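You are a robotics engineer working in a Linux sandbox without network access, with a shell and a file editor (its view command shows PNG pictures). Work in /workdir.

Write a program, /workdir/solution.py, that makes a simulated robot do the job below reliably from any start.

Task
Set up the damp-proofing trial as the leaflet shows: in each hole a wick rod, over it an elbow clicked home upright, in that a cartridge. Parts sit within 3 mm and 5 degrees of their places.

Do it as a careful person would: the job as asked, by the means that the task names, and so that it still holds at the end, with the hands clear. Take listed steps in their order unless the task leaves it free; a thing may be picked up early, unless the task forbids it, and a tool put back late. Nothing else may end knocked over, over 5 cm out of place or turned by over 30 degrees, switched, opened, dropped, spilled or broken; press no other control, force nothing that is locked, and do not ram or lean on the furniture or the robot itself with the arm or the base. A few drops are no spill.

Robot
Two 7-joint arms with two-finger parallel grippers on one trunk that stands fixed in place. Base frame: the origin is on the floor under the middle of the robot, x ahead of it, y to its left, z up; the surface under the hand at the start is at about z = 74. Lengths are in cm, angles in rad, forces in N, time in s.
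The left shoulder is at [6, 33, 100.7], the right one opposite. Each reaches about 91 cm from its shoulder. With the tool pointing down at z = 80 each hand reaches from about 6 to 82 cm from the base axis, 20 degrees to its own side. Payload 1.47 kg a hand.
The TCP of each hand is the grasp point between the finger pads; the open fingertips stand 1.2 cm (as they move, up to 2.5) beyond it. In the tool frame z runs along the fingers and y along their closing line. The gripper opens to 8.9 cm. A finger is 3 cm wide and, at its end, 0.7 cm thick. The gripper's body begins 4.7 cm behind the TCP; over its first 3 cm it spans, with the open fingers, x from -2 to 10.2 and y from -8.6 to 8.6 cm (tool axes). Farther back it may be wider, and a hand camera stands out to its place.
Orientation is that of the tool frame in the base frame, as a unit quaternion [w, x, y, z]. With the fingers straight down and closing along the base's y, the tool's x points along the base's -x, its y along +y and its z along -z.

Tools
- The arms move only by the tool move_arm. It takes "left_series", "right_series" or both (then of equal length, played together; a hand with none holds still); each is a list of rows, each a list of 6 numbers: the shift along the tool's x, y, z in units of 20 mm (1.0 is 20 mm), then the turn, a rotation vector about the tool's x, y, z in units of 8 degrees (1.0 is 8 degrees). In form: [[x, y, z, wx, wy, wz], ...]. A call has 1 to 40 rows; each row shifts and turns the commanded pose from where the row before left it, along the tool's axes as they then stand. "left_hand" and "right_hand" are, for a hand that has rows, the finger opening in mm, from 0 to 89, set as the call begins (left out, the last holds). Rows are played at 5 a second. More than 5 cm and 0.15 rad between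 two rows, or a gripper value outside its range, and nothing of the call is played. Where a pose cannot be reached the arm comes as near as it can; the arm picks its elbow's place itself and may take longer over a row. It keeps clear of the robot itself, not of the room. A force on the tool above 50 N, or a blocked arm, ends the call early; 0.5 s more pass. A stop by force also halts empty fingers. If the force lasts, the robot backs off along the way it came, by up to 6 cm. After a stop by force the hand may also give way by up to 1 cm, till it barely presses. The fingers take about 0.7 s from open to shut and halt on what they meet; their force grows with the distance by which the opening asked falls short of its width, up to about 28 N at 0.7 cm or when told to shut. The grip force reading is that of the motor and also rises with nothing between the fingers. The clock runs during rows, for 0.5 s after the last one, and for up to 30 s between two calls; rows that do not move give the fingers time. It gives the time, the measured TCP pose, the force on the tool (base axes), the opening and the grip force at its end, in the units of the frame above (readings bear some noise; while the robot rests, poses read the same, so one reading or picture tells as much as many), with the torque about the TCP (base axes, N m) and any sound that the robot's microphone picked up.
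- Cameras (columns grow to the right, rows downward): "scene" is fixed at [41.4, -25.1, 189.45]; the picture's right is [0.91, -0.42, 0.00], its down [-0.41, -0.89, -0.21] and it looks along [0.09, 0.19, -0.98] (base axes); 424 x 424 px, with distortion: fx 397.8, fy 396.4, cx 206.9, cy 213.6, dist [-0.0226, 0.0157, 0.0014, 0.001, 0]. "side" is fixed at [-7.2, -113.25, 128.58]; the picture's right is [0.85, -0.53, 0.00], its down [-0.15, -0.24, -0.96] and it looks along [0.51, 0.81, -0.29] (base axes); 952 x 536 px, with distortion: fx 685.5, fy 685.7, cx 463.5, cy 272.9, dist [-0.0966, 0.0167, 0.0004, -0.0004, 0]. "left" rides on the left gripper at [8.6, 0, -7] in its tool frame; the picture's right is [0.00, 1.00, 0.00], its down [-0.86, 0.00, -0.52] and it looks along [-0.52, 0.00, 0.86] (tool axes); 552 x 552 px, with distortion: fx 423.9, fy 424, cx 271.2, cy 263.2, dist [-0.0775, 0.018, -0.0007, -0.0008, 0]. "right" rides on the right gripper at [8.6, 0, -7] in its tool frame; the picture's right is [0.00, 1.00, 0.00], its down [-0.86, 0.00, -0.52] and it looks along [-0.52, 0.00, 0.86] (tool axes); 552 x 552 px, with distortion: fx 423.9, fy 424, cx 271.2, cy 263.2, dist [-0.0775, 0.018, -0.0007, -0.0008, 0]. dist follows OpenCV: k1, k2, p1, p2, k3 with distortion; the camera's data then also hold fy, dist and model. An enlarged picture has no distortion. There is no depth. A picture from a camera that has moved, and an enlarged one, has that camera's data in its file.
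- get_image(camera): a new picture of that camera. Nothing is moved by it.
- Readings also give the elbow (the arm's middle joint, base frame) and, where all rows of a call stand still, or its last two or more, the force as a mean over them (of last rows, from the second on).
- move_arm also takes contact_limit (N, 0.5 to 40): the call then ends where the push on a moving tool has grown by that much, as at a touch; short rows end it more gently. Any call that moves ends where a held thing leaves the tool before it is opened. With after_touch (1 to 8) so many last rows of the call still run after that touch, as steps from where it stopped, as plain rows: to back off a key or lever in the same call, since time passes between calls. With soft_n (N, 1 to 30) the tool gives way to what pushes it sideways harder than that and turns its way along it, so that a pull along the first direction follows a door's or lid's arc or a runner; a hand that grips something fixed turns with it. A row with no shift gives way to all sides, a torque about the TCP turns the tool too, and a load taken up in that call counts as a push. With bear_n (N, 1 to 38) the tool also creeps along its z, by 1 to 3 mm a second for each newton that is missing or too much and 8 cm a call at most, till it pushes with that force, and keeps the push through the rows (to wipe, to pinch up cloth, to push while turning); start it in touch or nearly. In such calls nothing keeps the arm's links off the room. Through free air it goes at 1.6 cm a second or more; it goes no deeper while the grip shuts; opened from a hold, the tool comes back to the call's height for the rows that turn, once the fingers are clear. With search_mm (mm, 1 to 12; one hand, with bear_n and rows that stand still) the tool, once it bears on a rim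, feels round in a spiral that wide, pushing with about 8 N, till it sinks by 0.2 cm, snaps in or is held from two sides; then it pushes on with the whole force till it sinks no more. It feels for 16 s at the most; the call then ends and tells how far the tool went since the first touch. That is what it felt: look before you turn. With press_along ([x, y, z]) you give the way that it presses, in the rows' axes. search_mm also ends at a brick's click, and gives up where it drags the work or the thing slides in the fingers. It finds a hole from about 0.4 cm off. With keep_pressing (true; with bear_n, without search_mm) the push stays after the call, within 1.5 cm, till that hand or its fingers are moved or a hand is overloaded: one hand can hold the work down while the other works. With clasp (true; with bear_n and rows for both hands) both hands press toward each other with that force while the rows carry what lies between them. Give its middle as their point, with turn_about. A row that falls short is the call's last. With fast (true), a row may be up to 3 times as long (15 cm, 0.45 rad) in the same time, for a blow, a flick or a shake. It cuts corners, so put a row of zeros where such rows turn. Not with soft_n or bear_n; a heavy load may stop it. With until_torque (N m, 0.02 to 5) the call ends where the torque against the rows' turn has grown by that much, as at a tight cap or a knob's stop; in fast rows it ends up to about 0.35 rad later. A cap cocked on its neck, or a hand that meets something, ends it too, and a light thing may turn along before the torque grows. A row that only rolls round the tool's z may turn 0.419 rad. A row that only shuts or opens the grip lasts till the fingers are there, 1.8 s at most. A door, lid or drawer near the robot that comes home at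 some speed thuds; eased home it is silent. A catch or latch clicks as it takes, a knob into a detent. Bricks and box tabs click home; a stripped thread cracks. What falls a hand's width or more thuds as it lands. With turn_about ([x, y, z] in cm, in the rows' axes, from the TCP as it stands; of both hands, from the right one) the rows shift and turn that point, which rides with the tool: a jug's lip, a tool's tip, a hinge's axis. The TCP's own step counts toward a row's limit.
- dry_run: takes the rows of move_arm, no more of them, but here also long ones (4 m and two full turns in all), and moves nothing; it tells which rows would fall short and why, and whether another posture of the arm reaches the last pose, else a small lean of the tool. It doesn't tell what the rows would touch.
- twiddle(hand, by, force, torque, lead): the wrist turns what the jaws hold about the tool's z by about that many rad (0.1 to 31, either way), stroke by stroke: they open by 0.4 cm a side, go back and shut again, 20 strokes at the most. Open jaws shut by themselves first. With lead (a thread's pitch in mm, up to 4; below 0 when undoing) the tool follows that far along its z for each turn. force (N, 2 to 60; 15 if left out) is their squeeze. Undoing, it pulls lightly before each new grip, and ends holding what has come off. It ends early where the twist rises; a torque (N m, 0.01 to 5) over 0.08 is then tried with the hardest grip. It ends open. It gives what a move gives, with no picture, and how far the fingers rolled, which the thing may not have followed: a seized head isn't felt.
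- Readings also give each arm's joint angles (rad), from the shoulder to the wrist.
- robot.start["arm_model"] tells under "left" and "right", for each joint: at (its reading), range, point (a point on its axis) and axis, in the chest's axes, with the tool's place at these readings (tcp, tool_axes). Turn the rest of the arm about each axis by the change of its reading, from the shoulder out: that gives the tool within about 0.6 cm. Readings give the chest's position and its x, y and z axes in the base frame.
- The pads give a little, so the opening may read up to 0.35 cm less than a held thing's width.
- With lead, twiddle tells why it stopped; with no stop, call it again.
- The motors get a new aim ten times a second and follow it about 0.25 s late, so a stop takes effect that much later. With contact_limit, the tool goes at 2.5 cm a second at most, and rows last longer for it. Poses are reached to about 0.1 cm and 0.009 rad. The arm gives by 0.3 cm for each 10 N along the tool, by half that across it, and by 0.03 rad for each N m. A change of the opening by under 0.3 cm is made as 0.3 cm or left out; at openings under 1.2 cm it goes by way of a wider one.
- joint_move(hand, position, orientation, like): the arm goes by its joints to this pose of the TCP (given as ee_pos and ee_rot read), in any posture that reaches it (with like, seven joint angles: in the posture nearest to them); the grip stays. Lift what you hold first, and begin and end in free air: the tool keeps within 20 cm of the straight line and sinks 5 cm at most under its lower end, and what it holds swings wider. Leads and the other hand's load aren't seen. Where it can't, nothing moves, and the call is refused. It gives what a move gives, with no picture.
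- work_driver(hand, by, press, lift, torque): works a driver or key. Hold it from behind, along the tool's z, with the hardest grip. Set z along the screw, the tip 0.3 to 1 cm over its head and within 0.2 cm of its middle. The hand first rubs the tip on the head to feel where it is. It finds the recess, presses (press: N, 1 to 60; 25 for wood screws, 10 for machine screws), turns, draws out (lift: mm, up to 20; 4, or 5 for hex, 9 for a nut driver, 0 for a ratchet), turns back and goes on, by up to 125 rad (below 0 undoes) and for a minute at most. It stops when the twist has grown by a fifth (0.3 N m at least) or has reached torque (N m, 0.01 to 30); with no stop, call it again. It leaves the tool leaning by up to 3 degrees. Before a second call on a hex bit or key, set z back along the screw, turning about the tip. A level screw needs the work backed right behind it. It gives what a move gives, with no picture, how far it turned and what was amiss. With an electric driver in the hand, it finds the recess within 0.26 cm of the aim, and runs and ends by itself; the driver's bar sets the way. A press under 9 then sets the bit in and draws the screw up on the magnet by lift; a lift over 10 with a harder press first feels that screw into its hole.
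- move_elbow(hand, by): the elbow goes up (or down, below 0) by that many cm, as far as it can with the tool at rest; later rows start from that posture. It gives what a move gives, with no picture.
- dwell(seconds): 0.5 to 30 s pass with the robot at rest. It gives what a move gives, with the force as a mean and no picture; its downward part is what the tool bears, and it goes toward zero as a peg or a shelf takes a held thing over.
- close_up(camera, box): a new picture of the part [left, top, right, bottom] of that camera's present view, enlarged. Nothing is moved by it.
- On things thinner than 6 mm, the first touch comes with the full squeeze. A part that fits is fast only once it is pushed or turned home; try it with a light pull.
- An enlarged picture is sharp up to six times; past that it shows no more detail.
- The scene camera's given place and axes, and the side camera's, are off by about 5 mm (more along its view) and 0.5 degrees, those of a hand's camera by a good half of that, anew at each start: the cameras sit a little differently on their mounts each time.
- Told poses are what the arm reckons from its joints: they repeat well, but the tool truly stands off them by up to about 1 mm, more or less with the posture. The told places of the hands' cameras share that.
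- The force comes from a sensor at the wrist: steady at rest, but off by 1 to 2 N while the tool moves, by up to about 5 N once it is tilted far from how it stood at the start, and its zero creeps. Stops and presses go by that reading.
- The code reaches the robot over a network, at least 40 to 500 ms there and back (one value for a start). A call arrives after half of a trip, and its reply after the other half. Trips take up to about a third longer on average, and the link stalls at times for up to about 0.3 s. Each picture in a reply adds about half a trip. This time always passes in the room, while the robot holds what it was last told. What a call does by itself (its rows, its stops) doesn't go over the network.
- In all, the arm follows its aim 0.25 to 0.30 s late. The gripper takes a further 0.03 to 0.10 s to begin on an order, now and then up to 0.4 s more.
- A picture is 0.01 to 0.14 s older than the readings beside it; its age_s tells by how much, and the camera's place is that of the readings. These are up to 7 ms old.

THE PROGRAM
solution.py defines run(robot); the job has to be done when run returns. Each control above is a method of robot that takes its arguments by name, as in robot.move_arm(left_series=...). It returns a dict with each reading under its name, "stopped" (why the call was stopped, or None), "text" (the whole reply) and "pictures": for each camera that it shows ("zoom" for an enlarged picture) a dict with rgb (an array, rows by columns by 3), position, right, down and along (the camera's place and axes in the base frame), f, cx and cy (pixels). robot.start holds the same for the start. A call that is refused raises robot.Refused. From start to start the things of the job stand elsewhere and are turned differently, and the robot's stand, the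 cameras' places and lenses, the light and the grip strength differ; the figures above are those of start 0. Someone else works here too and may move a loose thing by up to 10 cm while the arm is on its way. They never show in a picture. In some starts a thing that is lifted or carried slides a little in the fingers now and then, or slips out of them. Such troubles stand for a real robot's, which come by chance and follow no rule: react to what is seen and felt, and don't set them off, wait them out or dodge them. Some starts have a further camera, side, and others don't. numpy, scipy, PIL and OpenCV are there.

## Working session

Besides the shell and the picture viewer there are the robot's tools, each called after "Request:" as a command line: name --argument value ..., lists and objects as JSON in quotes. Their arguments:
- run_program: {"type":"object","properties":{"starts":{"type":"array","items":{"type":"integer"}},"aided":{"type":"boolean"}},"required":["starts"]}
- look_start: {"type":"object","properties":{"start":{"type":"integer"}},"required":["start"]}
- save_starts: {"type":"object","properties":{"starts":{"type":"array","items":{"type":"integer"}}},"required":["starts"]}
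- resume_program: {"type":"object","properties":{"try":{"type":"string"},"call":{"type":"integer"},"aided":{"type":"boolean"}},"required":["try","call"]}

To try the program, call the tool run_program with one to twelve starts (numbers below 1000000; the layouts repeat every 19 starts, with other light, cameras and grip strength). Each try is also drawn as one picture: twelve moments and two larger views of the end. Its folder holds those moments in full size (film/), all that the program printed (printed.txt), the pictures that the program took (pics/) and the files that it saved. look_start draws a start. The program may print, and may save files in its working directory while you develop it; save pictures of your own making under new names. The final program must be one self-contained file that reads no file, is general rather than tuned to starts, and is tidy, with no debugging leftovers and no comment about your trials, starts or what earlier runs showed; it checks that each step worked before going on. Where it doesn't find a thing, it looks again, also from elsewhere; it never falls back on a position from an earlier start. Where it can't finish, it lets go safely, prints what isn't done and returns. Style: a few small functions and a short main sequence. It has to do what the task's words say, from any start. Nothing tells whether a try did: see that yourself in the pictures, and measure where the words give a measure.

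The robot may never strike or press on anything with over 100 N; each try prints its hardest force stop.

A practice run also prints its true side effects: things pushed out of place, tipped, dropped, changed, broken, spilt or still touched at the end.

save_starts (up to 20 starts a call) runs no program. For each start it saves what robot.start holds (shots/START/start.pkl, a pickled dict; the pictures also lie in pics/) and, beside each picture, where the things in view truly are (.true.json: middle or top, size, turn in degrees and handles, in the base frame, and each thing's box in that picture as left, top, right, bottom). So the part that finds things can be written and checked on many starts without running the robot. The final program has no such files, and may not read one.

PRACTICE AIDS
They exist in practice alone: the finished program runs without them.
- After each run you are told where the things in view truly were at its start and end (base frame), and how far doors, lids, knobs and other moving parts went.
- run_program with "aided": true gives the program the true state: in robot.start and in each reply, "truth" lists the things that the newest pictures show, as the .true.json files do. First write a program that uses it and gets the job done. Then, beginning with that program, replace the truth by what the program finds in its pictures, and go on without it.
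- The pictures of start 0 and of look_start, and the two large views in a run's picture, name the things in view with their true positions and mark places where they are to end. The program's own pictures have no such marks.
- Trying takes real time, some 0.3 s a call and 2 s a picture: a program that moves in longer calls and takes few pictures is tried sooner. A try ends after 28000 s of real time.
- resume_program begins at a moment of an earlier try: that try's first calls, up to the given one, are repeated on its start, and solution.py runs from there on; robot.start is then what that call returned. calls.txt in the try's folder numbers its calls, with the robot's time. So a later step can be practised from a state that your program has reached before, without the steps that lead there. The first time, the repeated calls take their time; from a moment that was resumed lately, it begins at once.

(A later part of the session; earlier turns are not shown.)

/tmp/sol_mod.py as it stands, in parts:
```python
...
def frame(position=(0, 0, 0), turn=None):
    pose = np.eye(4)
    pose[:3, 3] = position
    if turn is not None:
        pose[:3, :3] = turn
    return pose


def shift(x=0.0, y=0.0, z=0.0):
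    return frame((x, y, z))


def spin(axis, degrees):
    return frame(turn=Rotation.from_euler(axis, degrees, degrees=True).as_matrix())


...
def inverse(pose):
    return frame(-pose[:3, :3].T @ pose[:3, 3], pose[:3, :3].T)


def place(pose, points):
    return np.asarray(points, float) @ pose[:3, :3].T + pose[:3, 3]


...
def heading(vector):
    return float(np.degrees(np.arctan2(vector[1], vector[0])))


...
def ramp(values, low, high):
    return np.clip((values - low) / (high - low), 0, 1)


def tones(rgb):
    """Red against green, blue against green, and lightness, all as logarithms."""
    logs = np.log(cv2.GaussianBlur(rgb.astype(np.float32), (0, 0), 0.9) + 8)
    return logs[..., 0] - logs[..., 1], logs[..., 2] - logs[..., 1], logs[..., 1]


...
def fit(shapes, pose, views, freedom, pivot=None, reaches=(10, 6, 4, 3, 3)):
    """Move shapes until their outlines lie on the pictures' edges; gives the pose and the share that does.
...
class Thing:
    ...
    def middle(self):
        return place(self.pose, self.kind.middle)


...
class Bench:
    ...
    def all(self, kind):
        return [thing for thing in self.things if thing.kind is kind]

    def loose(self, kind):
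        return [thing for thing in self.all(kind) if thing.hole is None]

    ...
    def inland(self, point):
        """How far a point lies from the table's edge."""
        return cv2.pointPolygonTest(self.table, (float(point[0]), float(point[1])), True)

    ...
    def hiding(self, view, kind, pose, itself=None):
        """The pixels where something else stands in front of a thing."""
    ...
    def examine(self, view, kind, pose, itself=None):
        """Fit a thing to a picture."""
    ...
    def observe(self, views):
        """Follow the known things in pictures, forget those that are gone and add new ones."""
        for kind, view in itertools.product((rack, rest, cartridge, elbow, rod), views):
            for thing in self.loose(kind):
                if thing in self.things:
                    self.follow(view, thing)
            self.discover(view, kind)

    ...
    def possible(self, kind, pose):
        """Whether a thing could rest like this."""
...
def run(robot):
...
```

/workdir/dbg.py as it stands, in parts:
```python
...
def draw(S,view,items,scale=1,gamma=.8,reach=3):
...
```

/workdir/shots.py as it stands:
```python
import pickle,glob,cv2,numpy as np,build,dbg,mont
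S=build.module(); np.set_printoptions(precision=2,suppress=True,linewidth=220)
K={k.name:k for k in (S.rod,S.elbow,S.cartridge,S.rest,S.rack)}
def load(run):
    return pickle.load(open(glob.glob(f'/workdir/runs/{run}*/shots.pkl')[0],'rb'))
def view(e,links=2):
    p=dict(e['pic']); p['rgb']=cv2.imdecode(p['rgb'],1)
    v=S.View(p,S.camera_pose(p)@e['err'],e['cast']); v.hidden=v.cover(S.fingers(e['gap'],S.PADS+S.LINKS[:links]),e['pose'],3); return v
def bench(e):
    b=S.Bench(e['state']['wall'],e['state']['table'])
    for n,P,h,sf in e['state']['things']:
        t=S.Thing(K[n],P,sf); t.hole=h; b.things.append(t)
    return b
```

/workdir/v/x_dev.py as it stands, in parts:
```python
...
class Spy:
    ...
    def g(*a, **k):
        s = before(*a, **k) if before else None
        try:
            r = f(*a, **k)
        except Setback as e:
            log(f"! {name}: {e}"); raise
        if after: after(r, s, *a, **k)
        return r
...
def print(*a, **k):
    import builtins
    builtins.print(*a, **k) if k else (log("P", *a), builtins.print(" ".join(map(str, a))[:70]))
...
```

```bash
cd /workdir && awk '/^== .*cartridge.*-> 0/{f=1} f' runs/019_start18/log.txt | sed -E 's/ j3,7 \[[^]]*\]//; s/ +/ /g; s/nd\): the force.*/TOUCH/' | cut -c1-150 | sed -n '1p;13,62p'
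```

```text
== t781 real 778 right cartridge at [ 65.87 -49.84 81.23] -> 0 grip 0 [150.1 -0. -0. ] [-179.9 0. -0. ] open 6.2 6.2
 #502 t800 r 5 [ 65.87 -49.97 89.44] [150.2 0.1 -0.2] F [-0.3 -0.1 -2.4] T [ 0. -0.04 0. ] g 4.16 
 #504 t806 r 25 [ 51.26 -21.94 100.64] [179.9 -0.1 -0.2] F [-0.1 0. -2.1] T [ 0. -0.01 0. ] g 4.16 
 #505 shot 67 gauge_grip
> grip shift [0.03 0.08 0.07] turn [-0.1 -0.19 -0. ] est-true [-0.1 -0.1 -0.03] axis [ 0. -0. 1.] true [51.4, -21.9, 94.9] yaw -113.0 tilt 0 ft [87.7,
 #506 t808 r 1 [ 51.25 -21.97 100.69] [179.9 -0.1 -0.2] F [-0.1 -0.1 -2.2] T [ 0. -0.01 0. ] g 4.16 
 #507 t811 r 14 [ 51.33 -21.96 97.16] [179.9 -0.3 0.2] F [ 1.6 -0.1 -1.2] T [-0.03 -0.15 0.01] g 4.16 TOUCH
 #508 t812 r 3 [ 51.35 -21.97 97.15] [179.8 -0.2 0.1] F [-2.2 -2.3 6.3] T [-0.25 0.09 0.02] g 4.16 
 #509 t813 r 3 [ 51.48 -22. 97.13] [179.9 -0.8 -0. ] F [-1.3 -2. 12.4] T [-0.23 0.09 0.03] g 4.16 
 #510 t814 r 3 [ 51.56 -22.01 96.86] [179.8 -1. -0.1] F [ 1.1 -0.9 14.7] T [-0.13 -0.16 0.02] g 4.16 
 #511 t816 r 3 [ 51.59 -22.05 96.28] [-179.7 -0.6 -0.5] F [ 1.5 -0.9 14.7] T [-0.09 -0.18 0.01] g 4.16 
 #512 t817 r 3 [ 51.66 -22.02 95.85] [-179.8 -0.1 -0.1] F [ 1.4 -0.6 14.7] T [-0.11 -0.09 0. ] g 4.16 
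 #513 t818 r 3 [ 51.71 -22.02 95.51] [179.9 0.1 -0.1] F [-2.2 -1.3 18.5] T [-0.2 0.01 0.08] g 4.16 
 #514 t819 r 2 [ 51.67 -22.08 95.39] [179.8 0. -0.3] F [-1.8 -0.7 22.4] T [-0.11 0.09 0.03] g 4.16 
 #515 t820 r 2 [ 51.67 -22.1 95.37] [179.7 -0.1 -0.5] F [-3.8 -0.8 26.1] T [-0.09 0.11 0.01] g 4.16 
 #516 t821 r 1 [ 51.33 -21.94 95.34] [-179.8 -0.3 0.1] F [ 2.5 -0.3 -0.7] T [-0.11 -0.13 -0.02] g 4.16 
> press left 0.18 True 
 #517 t822 r 3 [ 51.24 -21.94 95.34] [-179.8 -0.5 -0.3] F [ 0.1 0. -0.6] T [-0.01 0.01 0.01] g 6.2 
 #518 t823 r 2 [ 51.25 -22.01 99.1 ] [-179.8 0.1 0.1] F [-0.3 0.1 -0.6] T [-0.02 -0.05 0. ] g 6.2 
 #519 shot 68 inspect
> inspect off [-0.16 0.02 0.24] [-0.84 -2.38 -0. ] est-true [-0.26 0.03 0.06] axis [-0.04 0.01 1. ] true [51.4, -22.0, 89.6] yaw -113.0 tilt 1 ft [82.
 #520 t825 r 4 [ 50.93 -21.89 95.29] [-179.9 -2.3 0.6] F [-0.2 0.3 -0.6] T [-0.06 -0.04 0. ] g 6.2 
 #521 t827 r 3 [ 50.93 -21.9 95.29] [-179.9 -2.2 0.6] F [ 0. 0.4 -0.4] T [-0.05 -0.03 0. ] g 4.16 
 #522 t828 r 2 [ 51.34 -22.01 95.32] [-179.9 0. 0.1] F [-1.2 -0.4 0. ] T [-0.18 0.12 0. ] g 4.16 
 #523 t829 r 1 [ 51.33 -22.02 95.31] [-179.9 0. 0.1] F [-1.7 -0.5 2.7] T [-0.18 0.18 0.01] g 4.16 
 #524 t830 r 2 [ 51.35 -22.02 95.31] [-179.9 -0.1 0.1] F [-4. -0.9 7.5] T [-0.21 0.2 0.01] g 4.16 
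 #525 t831 r 1 [ 51.35 -22.03 95.31] [-179.9 -0.1 0. ] F [-0.2 0. -0.6] T [-0.16 0.02 0.02] g 4.16 
> press left 0.19 True 
 #526 t832 r 3 [ 51.35 -22.03 95.31] [-179.9 -0.1 0. ] F [ 0.1 0.4 -0.6] T [-0.06 0.02 0.01] g 6.2 
> regrip True
 #527 t833 r 2 [ 51.33 -22.03 99.11] [-179.9 -0.1 0. ] F [-0.2 -0.1 -0.5] T [ 0. -0.03 0.01] g 6.2 
 #528 shot 69 inspect
> inspect off [ 0.14 -0.09 0.11] [0.36 2.52 0. ] est-true [-0.15 -0.08 -0.07] axis [ 0.04 -0.01 1. ] true [51.6, -22.0, 89.6] yaw -113.0 tilt 3 ft [82
 #529 t835 r 4 [ 51.7 -22.13 95.18] [-179.9 2.5 -0.2] F [-0.5 0.2 -0.7] T [-0.04 -0.07 0.01] g 6.2 
 #530 t837 r 3 [ 51.7 -22.13 95.19] [-179.9 2.4 -0.2] F [-0.5 0.1 -0.6] T [-0.05 -0.07 0.01] g 4.16 
 #531 t838 r 2 [ 51.3 -22.02 95.21] [-179.9 0.2 0.3] F [-0.8 -1.2 -0.2] T [-0.14 0.11 0. ] g 4.16 
 #532 t839 r 1 [ 51.3 -22.02 95.21] [-179.9 0.2 0.3] F [-1.1 -0.9 1.6] T [-0.14 0.1 0. ] g 4.16 
 #533 t840 r 2 [ 51.3 -22.02 95.21] [-179.9 0.2 0.2] F [-2.8 -1.1 6.9] T [-0.15 0.21 0. ] g 4.16 
 #534 t840 r 1 [ 51.29 -22.03 95.21] [-179.9 0.2 0.2] F [ 0. -0.2 0.3] T [-0.12 0.04 0.01] g 4.16 
> press left 0.09 True 
 #535 t842 r 3 [ 51.36 -22.01 95.17] [-179.9 0.1 -0.3] F [-0.3 0.3 -0.4] T [-0.05 -0.04 0. ] g 6.2 
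> regrip True
 #536 t843 r 2 [ 51.28 -22.05 99.09] [-179.9 0.1 -0.3] F [-0.1 0. -0.5] T [-0.02 -0.01 0. ] g 6.2 
 #537 shot 70 inspect
> inspect off [-0.14 -0.09 0.29] [ 0.04 -1.8 -0. ] est-true [-0.13 -0.08 0.11] axis [-0.03 -0. 1. ] true [51.3, -22.0, 89.6] yaw -113.0 tilt 1 ft [82.
 #538 t845 r 4 [ 51.03 -22.08 95.4 ] [-179.9 -1.8 0. ] F [-0.3 0.2 -0.4] T [-0.03 -0.04 0.01] g 6.2 
 #539 t847 r 3 [ 51.03 -22.09 95.42] [-179.9 -1.8 0. ] F [-0.3 0. -0.3] T [-0.02 -0.05 0. ] g 4.16 
 #540 t848 r 2 [ 51.32 -22.05 95.38] [180. -0.2 0.2] F [-1.3 -1.7 0. ] T [-0.21 -0.06 0.01] g 4.16 
 #541 t849 r 1 [ 51.35 -22.02 95.37] [-180. -0. 0.3] F [-2.5 -2.6 4.6] T [-0.3 0.13 0.02] g 4.16 
 #542 t850 r 2 [ 51.35 -22.03 95.37] [-179.9 -0.2 0.2] F [-2.7 -2.1 8.9] T [-0.3 0.16 0.03] g 4.16 
 #543 t850 r 1 [ 51.36 -22.02 95.37] [-179.9 -0.2 0.3] F [-0.9 -2.5 0.3] T [-0.26 -0.06 0.03] g 4.16 
```

```bash
cd /workdir && python3 - <<'E'
from shots import *
E=load('019_start18'); ims=[]
for i in (68,69):
    e=E[i]; v=view(e); b=bench(e); T=e['move']['target']; th=[t for t in b.things if t.kind is S.cartridge and t.hole==e['move']['hole']][0]
    h=b.hiding(v,S.cartridge,T,th)
    p,s=S.fit([S.CARTRIDGE],T,[(v,h)],(0.12,0.12,0.12,3,3,0.01),T@S.shift(z=2),(16,10,6,4,3)); print(s,p[:3,3],p[:3,2])
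    ims.append(dbg.draw(S,v,[(S.CARTRIDGE,p,h)],2)[150:850,250:850])
ims.append(np.dstack([cv2.resize((255*view(E[68]).colours['label']).astype(np.uint8),None,fx=2,fy=2)[150:850,350:750]]*3))
cv2.imwrite('v/a.png',np.hstack(ims))
E
```

```text
0.5073891625615764 [ 51.45 -22.07  82.4 ] [-0.04  0.01  1.  ]
0.6735751295336787 [ 51.13 -22.03  82.29] [ 0.04 -0.01  1.  ]
```

View /workdir/v/a.png

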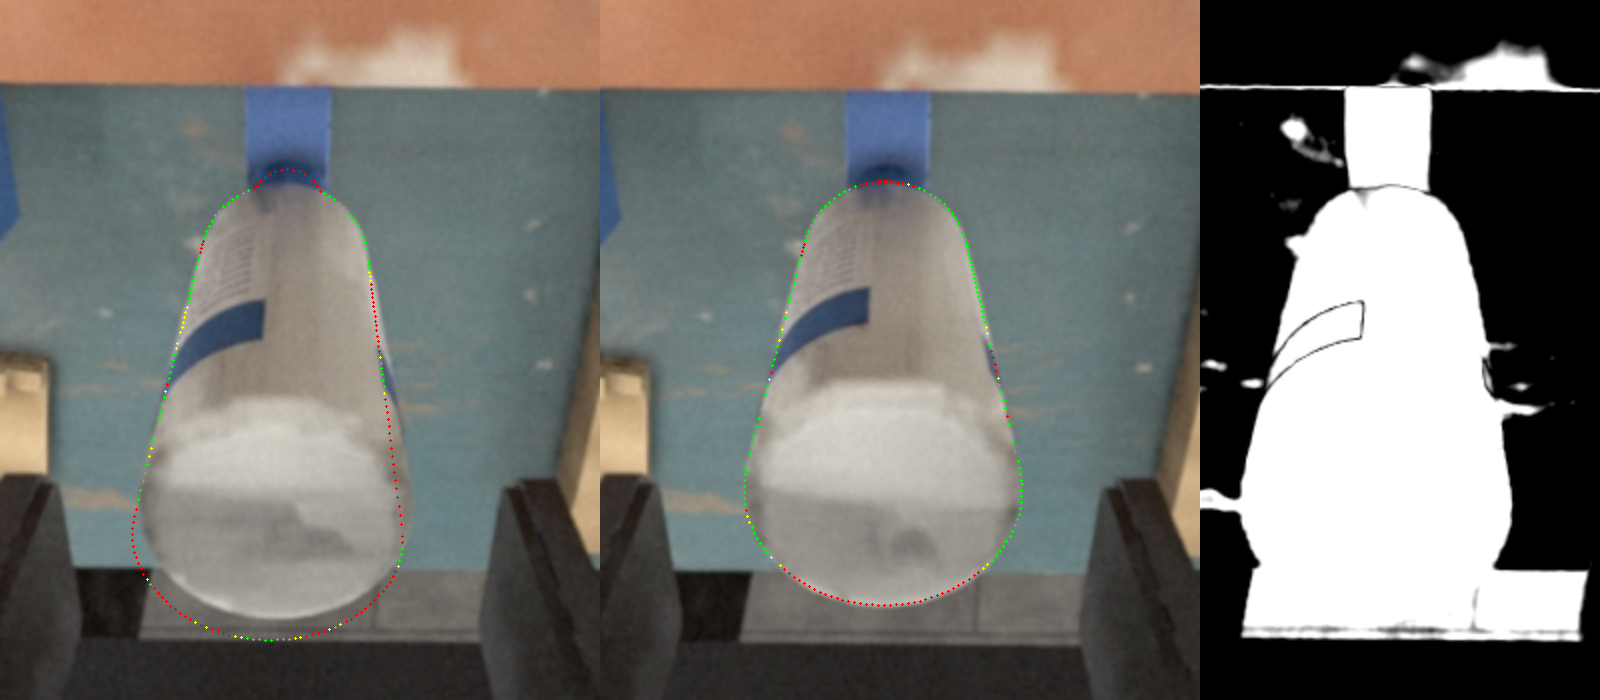

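```bash
cd /workdir && cat > t26.py <<'E'
from shots import *
import os
from multiprocessing import Pool
LEANS=[S.frame()]+[S.spin(a,d) for a in 'xy' for d in (-2,2)]
def one(run):
    E=load(os.path.basename(run)); out=[]
    for i,e in enumerate(E):
        if e['why']!='inspect': continue
        v=view(e); b=bench(e); T=e['move']['target']; th=[t for t in b.things if t.kind is S.cartridge and t.hole==e['move']['hole']][0]
        h=b.hiding(v,S.cartridge,T,th); piv=T@S.shift(z=2); F=(0.12,0.12,0.12,3,3,0.01)
        old=S.fit([S.CARTRIDGE],T,[(v,h)],F,piv,(16,10,6,4,3))
        G=[S.fit([S.CARTRIDGE],piv@L@S.shift(z=-2),[(v,h)],F,piv,(7,5,3,3)) for L in LEANS]
        new=max(G,key=lambda g:g[1])
        t=min([t for t in e['truth'] if t['name']=='fluid cartridge'],key=lambda t:np.linalg.norm(t['centre']-T[:3,3]))
        nom=np.array([np.floor(T[0,3]/5)*5+1.225,np.round((T[1,3]-3)/5)*5+3])
        out.append((run[5:],i,np.degrees(old[0][:2,2]),old[1],np.degrees(new[0][:2,2]),new[1],t['centre'][:2]-nom,t['tilt']))
    return out
if __name__=='__main__':
    R=sum(Pool(2).map(one,sorted(glob.glob('runs/01[89]_*')),1),[])
    for r in R:
        if np.abs(r[2]-r[4]).max()>.5 or np.hypot(*r[4])>1.3 or r[7]>1: print(r[0],r[1],'old',r[2].round(1),round(r[3],2),'new',r[4].round(1),round(r[5],2),'true',r[6],r[7])
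    A=np.array([r[4] for r in R]); B=np.array([r[6] for r in R]); print(len(R),'mean true',B.mean(0),'sd',B.std(0),'mean lean',A.mean(0),A.std(0)); 
    for k in (0,1): c=np.polyfit(A[:,k],B[:,k],1); print(c,np.std(B[:,k]-np.polyval(c,A[:,k])))
E
python3 t26.py
```

```text
018_start12 51 old [-1.8 -0. ] 0.91 new [-1.8 -0. ] 0.92 true [-0.12  0.1 ] 2
018_start12 52 old [-1.5 -0.3] 0.93 new [-1.5 -0.3] 0.93 true [-0.12  0.  ] 1
019_start13 48 old [-1.2 -0.6] 0.91 new [-1.2 -0.6] 0.91 true [-0.02  0.  ] 1
019_start13 59 old [ 1.3 -0.3] 0.91 new [ 1.3 -0.3] 0.92 true [0.17 0.  ] 1
019_start16 76 old [-1.2 -0.8] 0.88 new [-1.2 -0.8] 0.89 true [-0.02 -0.1 ] 1
019_start18 68 old [-2.5  0.8] 0.51 new [0.8 0. ] 0.64 true [0.17 0.  ] 1
019_start18 69 old [ 2.5 -0.4] 0.67 new [ 2.5 -0.4] 0.67 true [0.38 0.  ] 3
019_start18 70 old [-1.8 -0.1] 0.56 new [ 0.4 -0.4] 0.67 true [0.07 0.  ] 1
019_start18 71 old [ 2.2 -0.4] 0.65 new [ 2.2 -0.4] 0.66 true [0.27 0.  ] 2
019_start18 72 old [-2.7  0.6] 0.51 new [ 0.9 -0.2] 0.66 true [0.17 0.  ] 1
67 mean true [ 0.08 -0.01] sd [0.08 0.04] mean lean [ 0.1  -0.06] [0.71 0.38]
[0.1  0.07] 0.04283242607666233
[ 0.04 -0.01] 0.0374982847348595
```

```bash
cd /workdir && python3 - <<'E'
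from shots import *
E=load('019_start9')
idx=[i for i,e in enumerate(E) if e['why']=='check_pick'][-3:]
for i in idx[-1:]:
    e=E[i]; b=bench(e); v=view(e); before=list(b.things)
    for t in b.loose(S.cartridge): print(t.middle(), b.examine(v,t.kind,t.pose,t)[1:], b.possible(t.kind,t.pose), b.inland(t.middle()))
    ims=[dbg.draw(S,v,[(t.kind.shape,t.pose) for t in b.loose(S.cartridge)],1)]
    b.observe([v]); print('removed',[(t.kind.name,t.middle()) for t in before if t not in b.things])
    print([ (t['centre']) for t in e['truth'] if 'fluid' in t['name']])
    ims.append(np.dstack([(255*v.colours['label']).astype(np.uint8)]*3))
cv2.imwrite('v/a.png',np.hstack(ims))
E
grep -v "^  #" runs/019_start9/log.txt | tail -12 | cut -c1-170
```

```text
[ 59.35 -35.89  81.23] (0.0, 0.0, np.float32(0.0), inf) True 16.11307144165039
[ 70.99 -35.07  81.24] (0.6792452830188679, np.float32(0.97490203), np.float32(0.7352941), np.float64(49.865531810938336)) True 16.93130874633789
[ 78.86 -21.08  81.23] (np.float32(0.9912617), np.float32(0.9912617), np.float32(1.0), np.float64(22.171953740511324)) True 29.135154724121094
[ 61.85 -17.4   81.24] (0.22641509433962265, np.float32(0.57858515), np.float32(0.6709559), np.float64(60.993284674874886)) True 28.670881255896845
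removed [('cartridge', array([ 61.85, -17.4 ,  81.24]))]
[[59.5, -36.1, 81.2], [78.7, -21.2, 81.2], [56.3, 33.0, 89.5], [61.6, -17.5, 81.2], [70.8, -35.2, 81.2]]
! check_pick: a part has gone from its place
! take: a part has gone from its place
P Setback: a part has gone from its place
> stock [('wick rod', 5), ('elbow', 5), ('cartridge', 5)]
== t1091 real 971 right cartridge at [ 78.86 -21.08  81.23] -> 3 grip 4 [179.9 -33.    0. ] [-135.1  -33.    -0. ] open 6.2 6.2
> pick est-true [0.16 0.12 0.05] axis [0. 0. 1.] true [78.7, -21.2, 81.2] yaw -6.0 tilt 0 ft [74.0, 88.5]
! check_pick: a part has gone from its place
! take: a part has gone from its place
P Setback: a part has gone from its place
> stock [('wick rod', 5), ('elbow', 5), ('cartridge', 5)]
P Stopped (too many setbacks). Not done: cartridge 4, cartridge 3, cartridge 2, cartridge 1
END t1112 real 985 cpu 99
```

View /workdir/v/a.png

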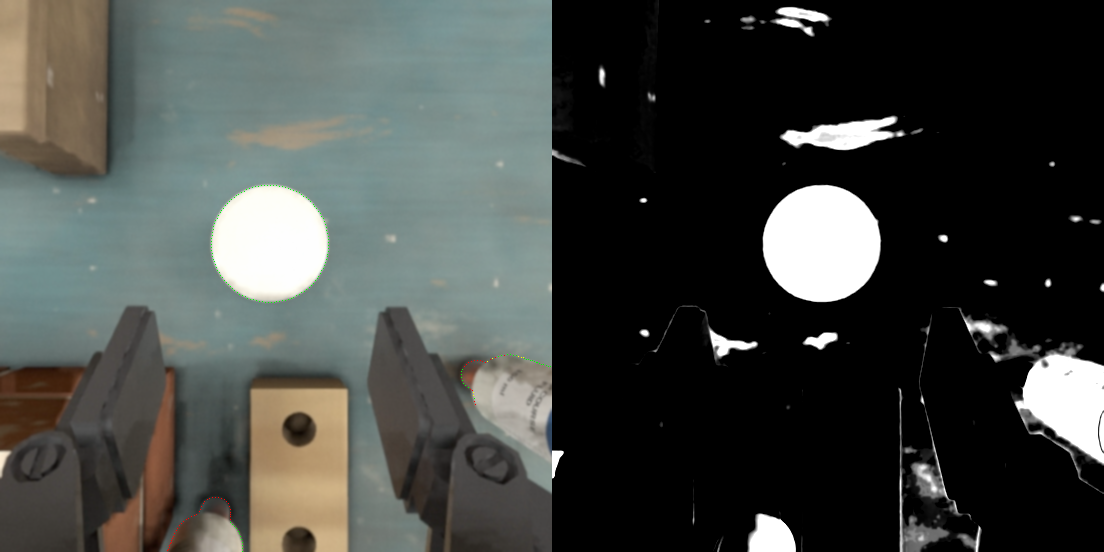

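```bash
cd /workdir && grep SLID runs/019*/log.txt | sed -E 's/ +/ /g; s/runs.019_//; s/.log.txt:> grip//; s/ axis.*//' | cut -c1-150; for s in 15 18 16; do echo "--- $s"; grep -v "^  #" runs/019_start$s/log.txt | grep -B4 -A2 "^P Setback" | grep -v "^! take\|^> stock\|^! deliver\|^P \|^! line" | sed -E 's/ +/ /g' | cut -c1-170; done; grep -B5 -A3 "#.*held thing left" runs/019_start15/log.txt | sed -E 's/ T \[[^]]*\]//; s/ j3,7 \[[^]]*\]//; s/ +/ /g' | cut -c1-200
```

```text
start13 shift [-0.22 -0.04 -0.07] turn [ 0.28 -0.51 0. ] SLID est-true [-0.02 0.03 -0.01]
start15 shift [-0.24 -0.06 1.46] turn [ 0.07 -0.98 -0.01] SLID est-true [-0.01 0.19 0.22]
start15 shift [ 0.13 -0.13 0.24] turn [ 0.28 -0.27 -0.01] SLID est-true [-0.08 0.09 -0.01]
start17 shift [ 0.08 -0.09 1.2 ] turn [ 0.14 -0.25 -0.04] SLID est-true [-0.09 0.03 0.06]
start3 shift [ 0.95 -0. 0.41] turn [-0. -3.39 -0.05] SLID est-true [-0.01 0.01 0.07]
--- 15
== t241 real 298 right wick rod at [40.58 13.45 76. ] -> 3 grip 1 [6. 4. 0.] [-0. 4. 0.] open 3.2 3.2
> pick est-true [-0.01 -0.06 0. ] axis [ 0.99 0.11 -0. ] true [40.6, 13.5, 76.0] yaw -84.0 tilt 90 ft [75.3, 76.7]
! check_pick: no room at the wick rod
== t251 real 305 right wick rod at [41.76 4.53 76. ] -> 3 grip 1 [ 6.2 4. -0. ] [-0. 4. 0.] open 3.2 3.2
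--
== t570 real 569 left elbow at [47.97 42.12 76.55] -> 4 grip 0 [21.6 4. -0. ] [-0. 4. 0.] open 4.35 4.35
> pick est-true [0.04 0.09 0. ] axis [ 0.93 0.37 -0. ] true [48.0, 42.1, 76.5] yaw -68.0 tilt 90 ft [74.0, 79.1]
! check_pick: the elbow is not where it was
== t581 real 578 left elbow at [53.84 42.33 76.55] -> 4 grip 0 [25. 4. 0.] [-0. 4. 0.] open 4.35 4.35
! check_pick: the elbow is not where it was
== t588 real 585 left elbow at [56.65 42.33 76.55] -> 4 grip 0 [26.4 4. 0. ] [-0. 4. 0.] open 4.35 4.35
--
> pick est-true [-0.01 -0.08 0. ] axis [ 0.98 -0.2 0. ] true [37.3, 45.1, 76.5] yaw -102.0 tilt 90 ft [74.0, 79.1]
> pick est-true [ 0. -0.05 0.01] axis [ 0.98 -0.2 -0. ] true [37.3, 45.1, 76.5] yaw -102.0 tilt 90 ft [74.0, 79.1]
! carry: stopped in row 1 (left hand): the held thing left the tool; the commanded pose is now the measured one
== t662 real 655 left elbow at [40. 13.35 76.55] -> [34.51 -7.09 75.17] grip 4 [-178.7 -0. 0. ] [90. 0. 0.] open 4.7 4.7
--- 18
== t475 real 486 left elbow at [40.93 42.35 76.55] -> 1 grip 0 [-13.5 4. -0. ] [0.1 4. 0. ] open 4.35 4.35
> pick est-true [ 0.07 -0.04 0. ] axis [ 0.97 -0.23 -0. ] true [40.9, 42.4, 76.5] yaw -103.0 tilt 90 ft [74.0, 79.1]
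! check_pick: the elbow is not where it was
== t490 real 498 left elbow at [43.98 37.58 76.55] -> 1 grip 0 [-11.4 4. 0. ] [0.1 4. 0. ] open 4.35 4.35
! check_pick: the elbow is not where it was
== t496 real 505 left elbow at [44.88 36.09 76.55] -> 1 grip 0 [-11.9 4. 0. ] [0.1 4. 0. ] open 4.35 4.35
--- 16
== t311 real 336 right wick rod at [36.68 10.93 76. ] -> 2 grip 1 [-12.6 4. 0. ] [-0.3 4. 0. ] open 3.2 3.2
> pick est-true [-0.01 -0.09 -0. ] axis [-0.98 0.21 0. ] true [36.7, 11.2, 76.0] yaw -102.0 tilt 90 ft [75.3, 76.7]
! check_pick: no room at the wick rod
== t323 real 343 right wick rod at [38.79 19.89 76. ] -> 2 grip 1 [-12.5 4. -0. ] [-0.3 4. 0. ] open 3.2 3.2
> pick est-true [ 0.19 -0.11 -0. ] axis [-0.98 0.22 0. ] true [38.6, 20.0, 76.0] yaw -102.0 tilt 90 ft [75.3, 76.7]
! check_pick: no room at the wick rod
== t334 real 352 right wick rod at [36.92 11.15 76. ] -> 2 grip 1 [-12.3 4. -0. ] [-0.3 4. 0. ] open 3.2 3.2
> pick est-true [ 0.22 -0.05 -0. ] axis [-0.98 0.21 0. ] true [36.7, 11.2, 76.0] yaw -102.0 tilt 90 ft [75.3, 76.7]
! check_pick: no room at the wick rod
== t346 real 360 right wick rod at [36.58 11.18 76. ] -> 2 grip 1 [167.6 4. 0. ] [-0.3 4. 0. ] open 3.2 3.2
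 #349 t639 l 1 [37. 45.14 82.73] [-11.5 4. -0.1] F [0.5 0.4 0.1] g 4.32 
 #350 t642 l 7 [37.42 45.07 76.72] [-11.5 4. -0.1] F [0.6 0.3 0.4] g 4.32 
 #351 t644 l 3 [37.44 45.05 76.76] [-11.6 4. -0.1] F [0.6 0.3 0.2] g 2.41 
 #352 t645 l 5 [37.41 45.05 79.29] [-11.6 4. -0.1] F [ 0.5 0.2 -0.4] g 2.41 
 #354 t654 l 40 [39.92 12.94 82.59] [90.5 3.9 -0. ] F [0.5 0.3 0.2] g 1.75 
 #355 t655 l 15 [39.93 12.95 82.49] [90.1 3.9 -0. ] F [0.5 0.3 0. ] g 0.0 stopped in row 1 (left hand): the held thing left the tool; the commanded pose is now the measured one
! carry: stopped in row 1 (left hand): the held thing left the tool; the commanded pose is now the measured one
! deliver: stopped in row 1 (left hand): the held thing left the tool; the commanded pose is now the measured one
P Setback: stopped in row 1 (left hand): the held thing left the tool; the commanded pose is now the measured one
```

```bash
cd /workdir && python3 - <<'E'
from shots import *
ims=[]
for run,c in (('019_start16',(36.7,11.1)),('019_start15',(40.6,13.45))):
    E=load(run); last=None
    for i,e in enumerate(E[:34]):
        R=[(P,sf) for n,P,h,sf in e['state']['things'] if n=='wick rest']
        d=[(S.place(S.inverse(P),(*c,74))[:2].round(2).tolist(),round(S.heading(P[:3,0]),1),round(sf)) for P,sf in R]
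        if d!=last:
            print(run,i,E[i-1]['why'],E[i-1]['arm'],d); last=d
            if i and R and abs(d[0][0][0])>.5 and len(ims)<3: ims.append(dbg.draw(S,view(E[i-1]),[(S.REST,R[0][0])],1))
cv2.imwrite('v/a.png',np.hstack(ims))
E
```

```text
019_start16 0 inspect right [([0.09, -0.34], 167.3, 46)]
019_start16 16 check_pick left [([0.39, -0.21], 167.5, 30)]
019_start16 22 check_pick right [([0.38, 0.02], 167.5, 30)]
019_start16 23 check_pick right [([0.65, 0.13], 167.7, 35)]
019_start16 26 check_pick right [([0.34, 0.03], 167.6, 31)]
019_start16 27 check_pick right [([0.62, 0.13], 167.6, 35)]
019_start16 28 check_pick right [([-0.16, -0.01], 167.7, 31)]
019_start16 31 check_pick right [([0.36, 0.1], 167.8, 31)]
019_start15 0 inspect right [([0.2, 0.08], 6.2, 47)]
019_start15 15 check_pick left [([-0.37, 0.12], 6.2, 30)]
019_start15 20 check_pick right [([-0.38, 0.04], 6.1, 30)]
019_start15 21 check_pick right [([-0.68, -0.03], 6.2, 36)]
```

View /workdir/v/a.png

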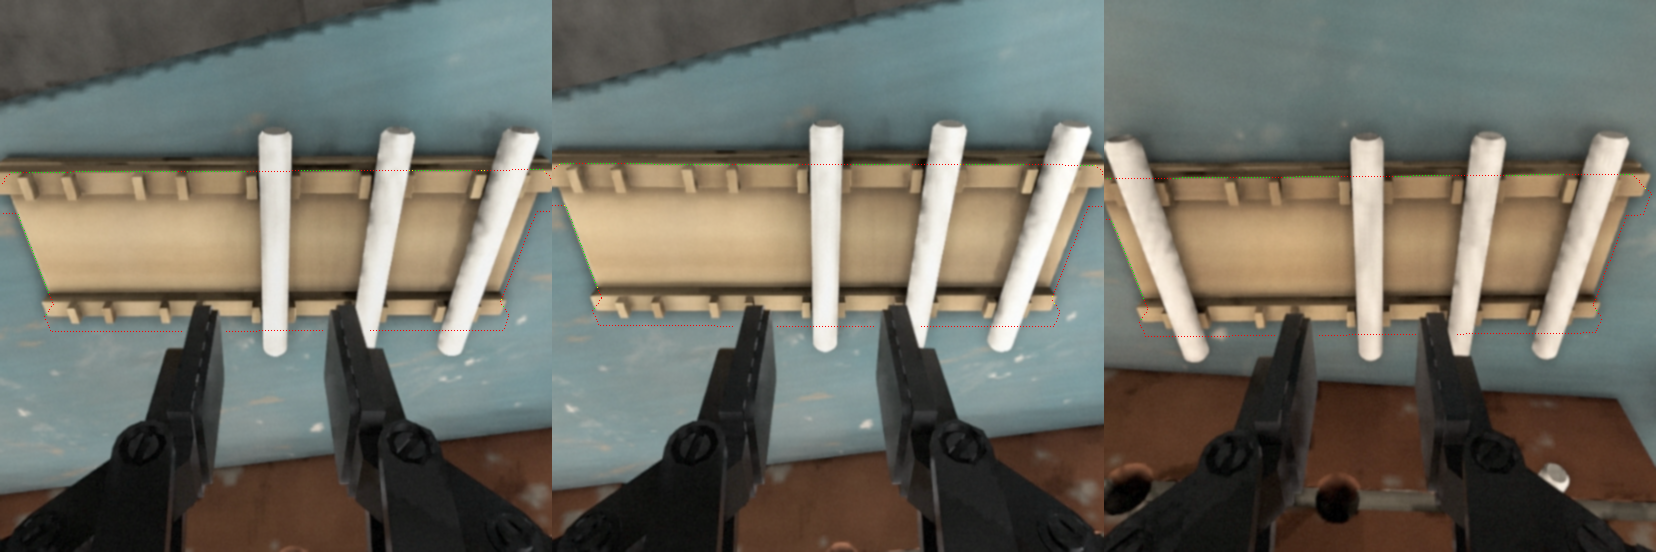

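```bash
cd /workdir && cat > t27.py <<'E'
from shots import *
import os,sys
from multiprocessing import Pool
def one(run):
    E=load(os.path.basename(run)); out=[]; R=None
    rods=[t for e in E[:14] for t in e['truth'] if t['name']=='wick rod' and abs(t['centre'][2]-76)<.05]
    c=np.array(rods[0]['centre'])
    for i,e in enumerate(E[:36]):
        if e['why']!='check_pick' or not e['move'] or e['move']['kind']!='wick rod': continue
        v=view(e); b=bench(e)
        for t in b.all(S.rest):
            r=[]
            for mode in range(3):
                if mode==1: v.colours['wood']=1-v.colours['teal']
                if mode==2:
                    p=dict(e['pic']); rgb=cv2.undistort(cv2.imdecode(p['rgb'],1),v.lens,np.array(p['dist'],float)); w,cl,l=S.tones(rgb)
                    v.colours['wood']=S.ramp(-(cl-e['cast'][1]),0.08,0.18)
                s=b.examine(v,S.rest,t.pose,t); r+=[S.place(S.inverse(s.pose),c)[0],s.match]
            if s.shown>.6: out.append(r)
    return np.array(out)
if __name__=='__main__':
    R=np.vstack([r for r in Pool(2).map(one,sorted(glob.glob('runs/019_*')),1) if len(r)])
    print(len(R)); print('rms',np.sqrt((R[:,::2]**2).mean(0)),'max',np.abs(R[:,::2]).max(0),'match mean',R[:,1::2].mean(0),'min',R[:,1::2].min(0))
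E
python3 t27.py
```

```text
41
rms [0.38 0.18 0.1 ] max [0.72 0.42 0.23] match mean [0.75 0.95 0.95] min [0.49 0.79 0.81]
```

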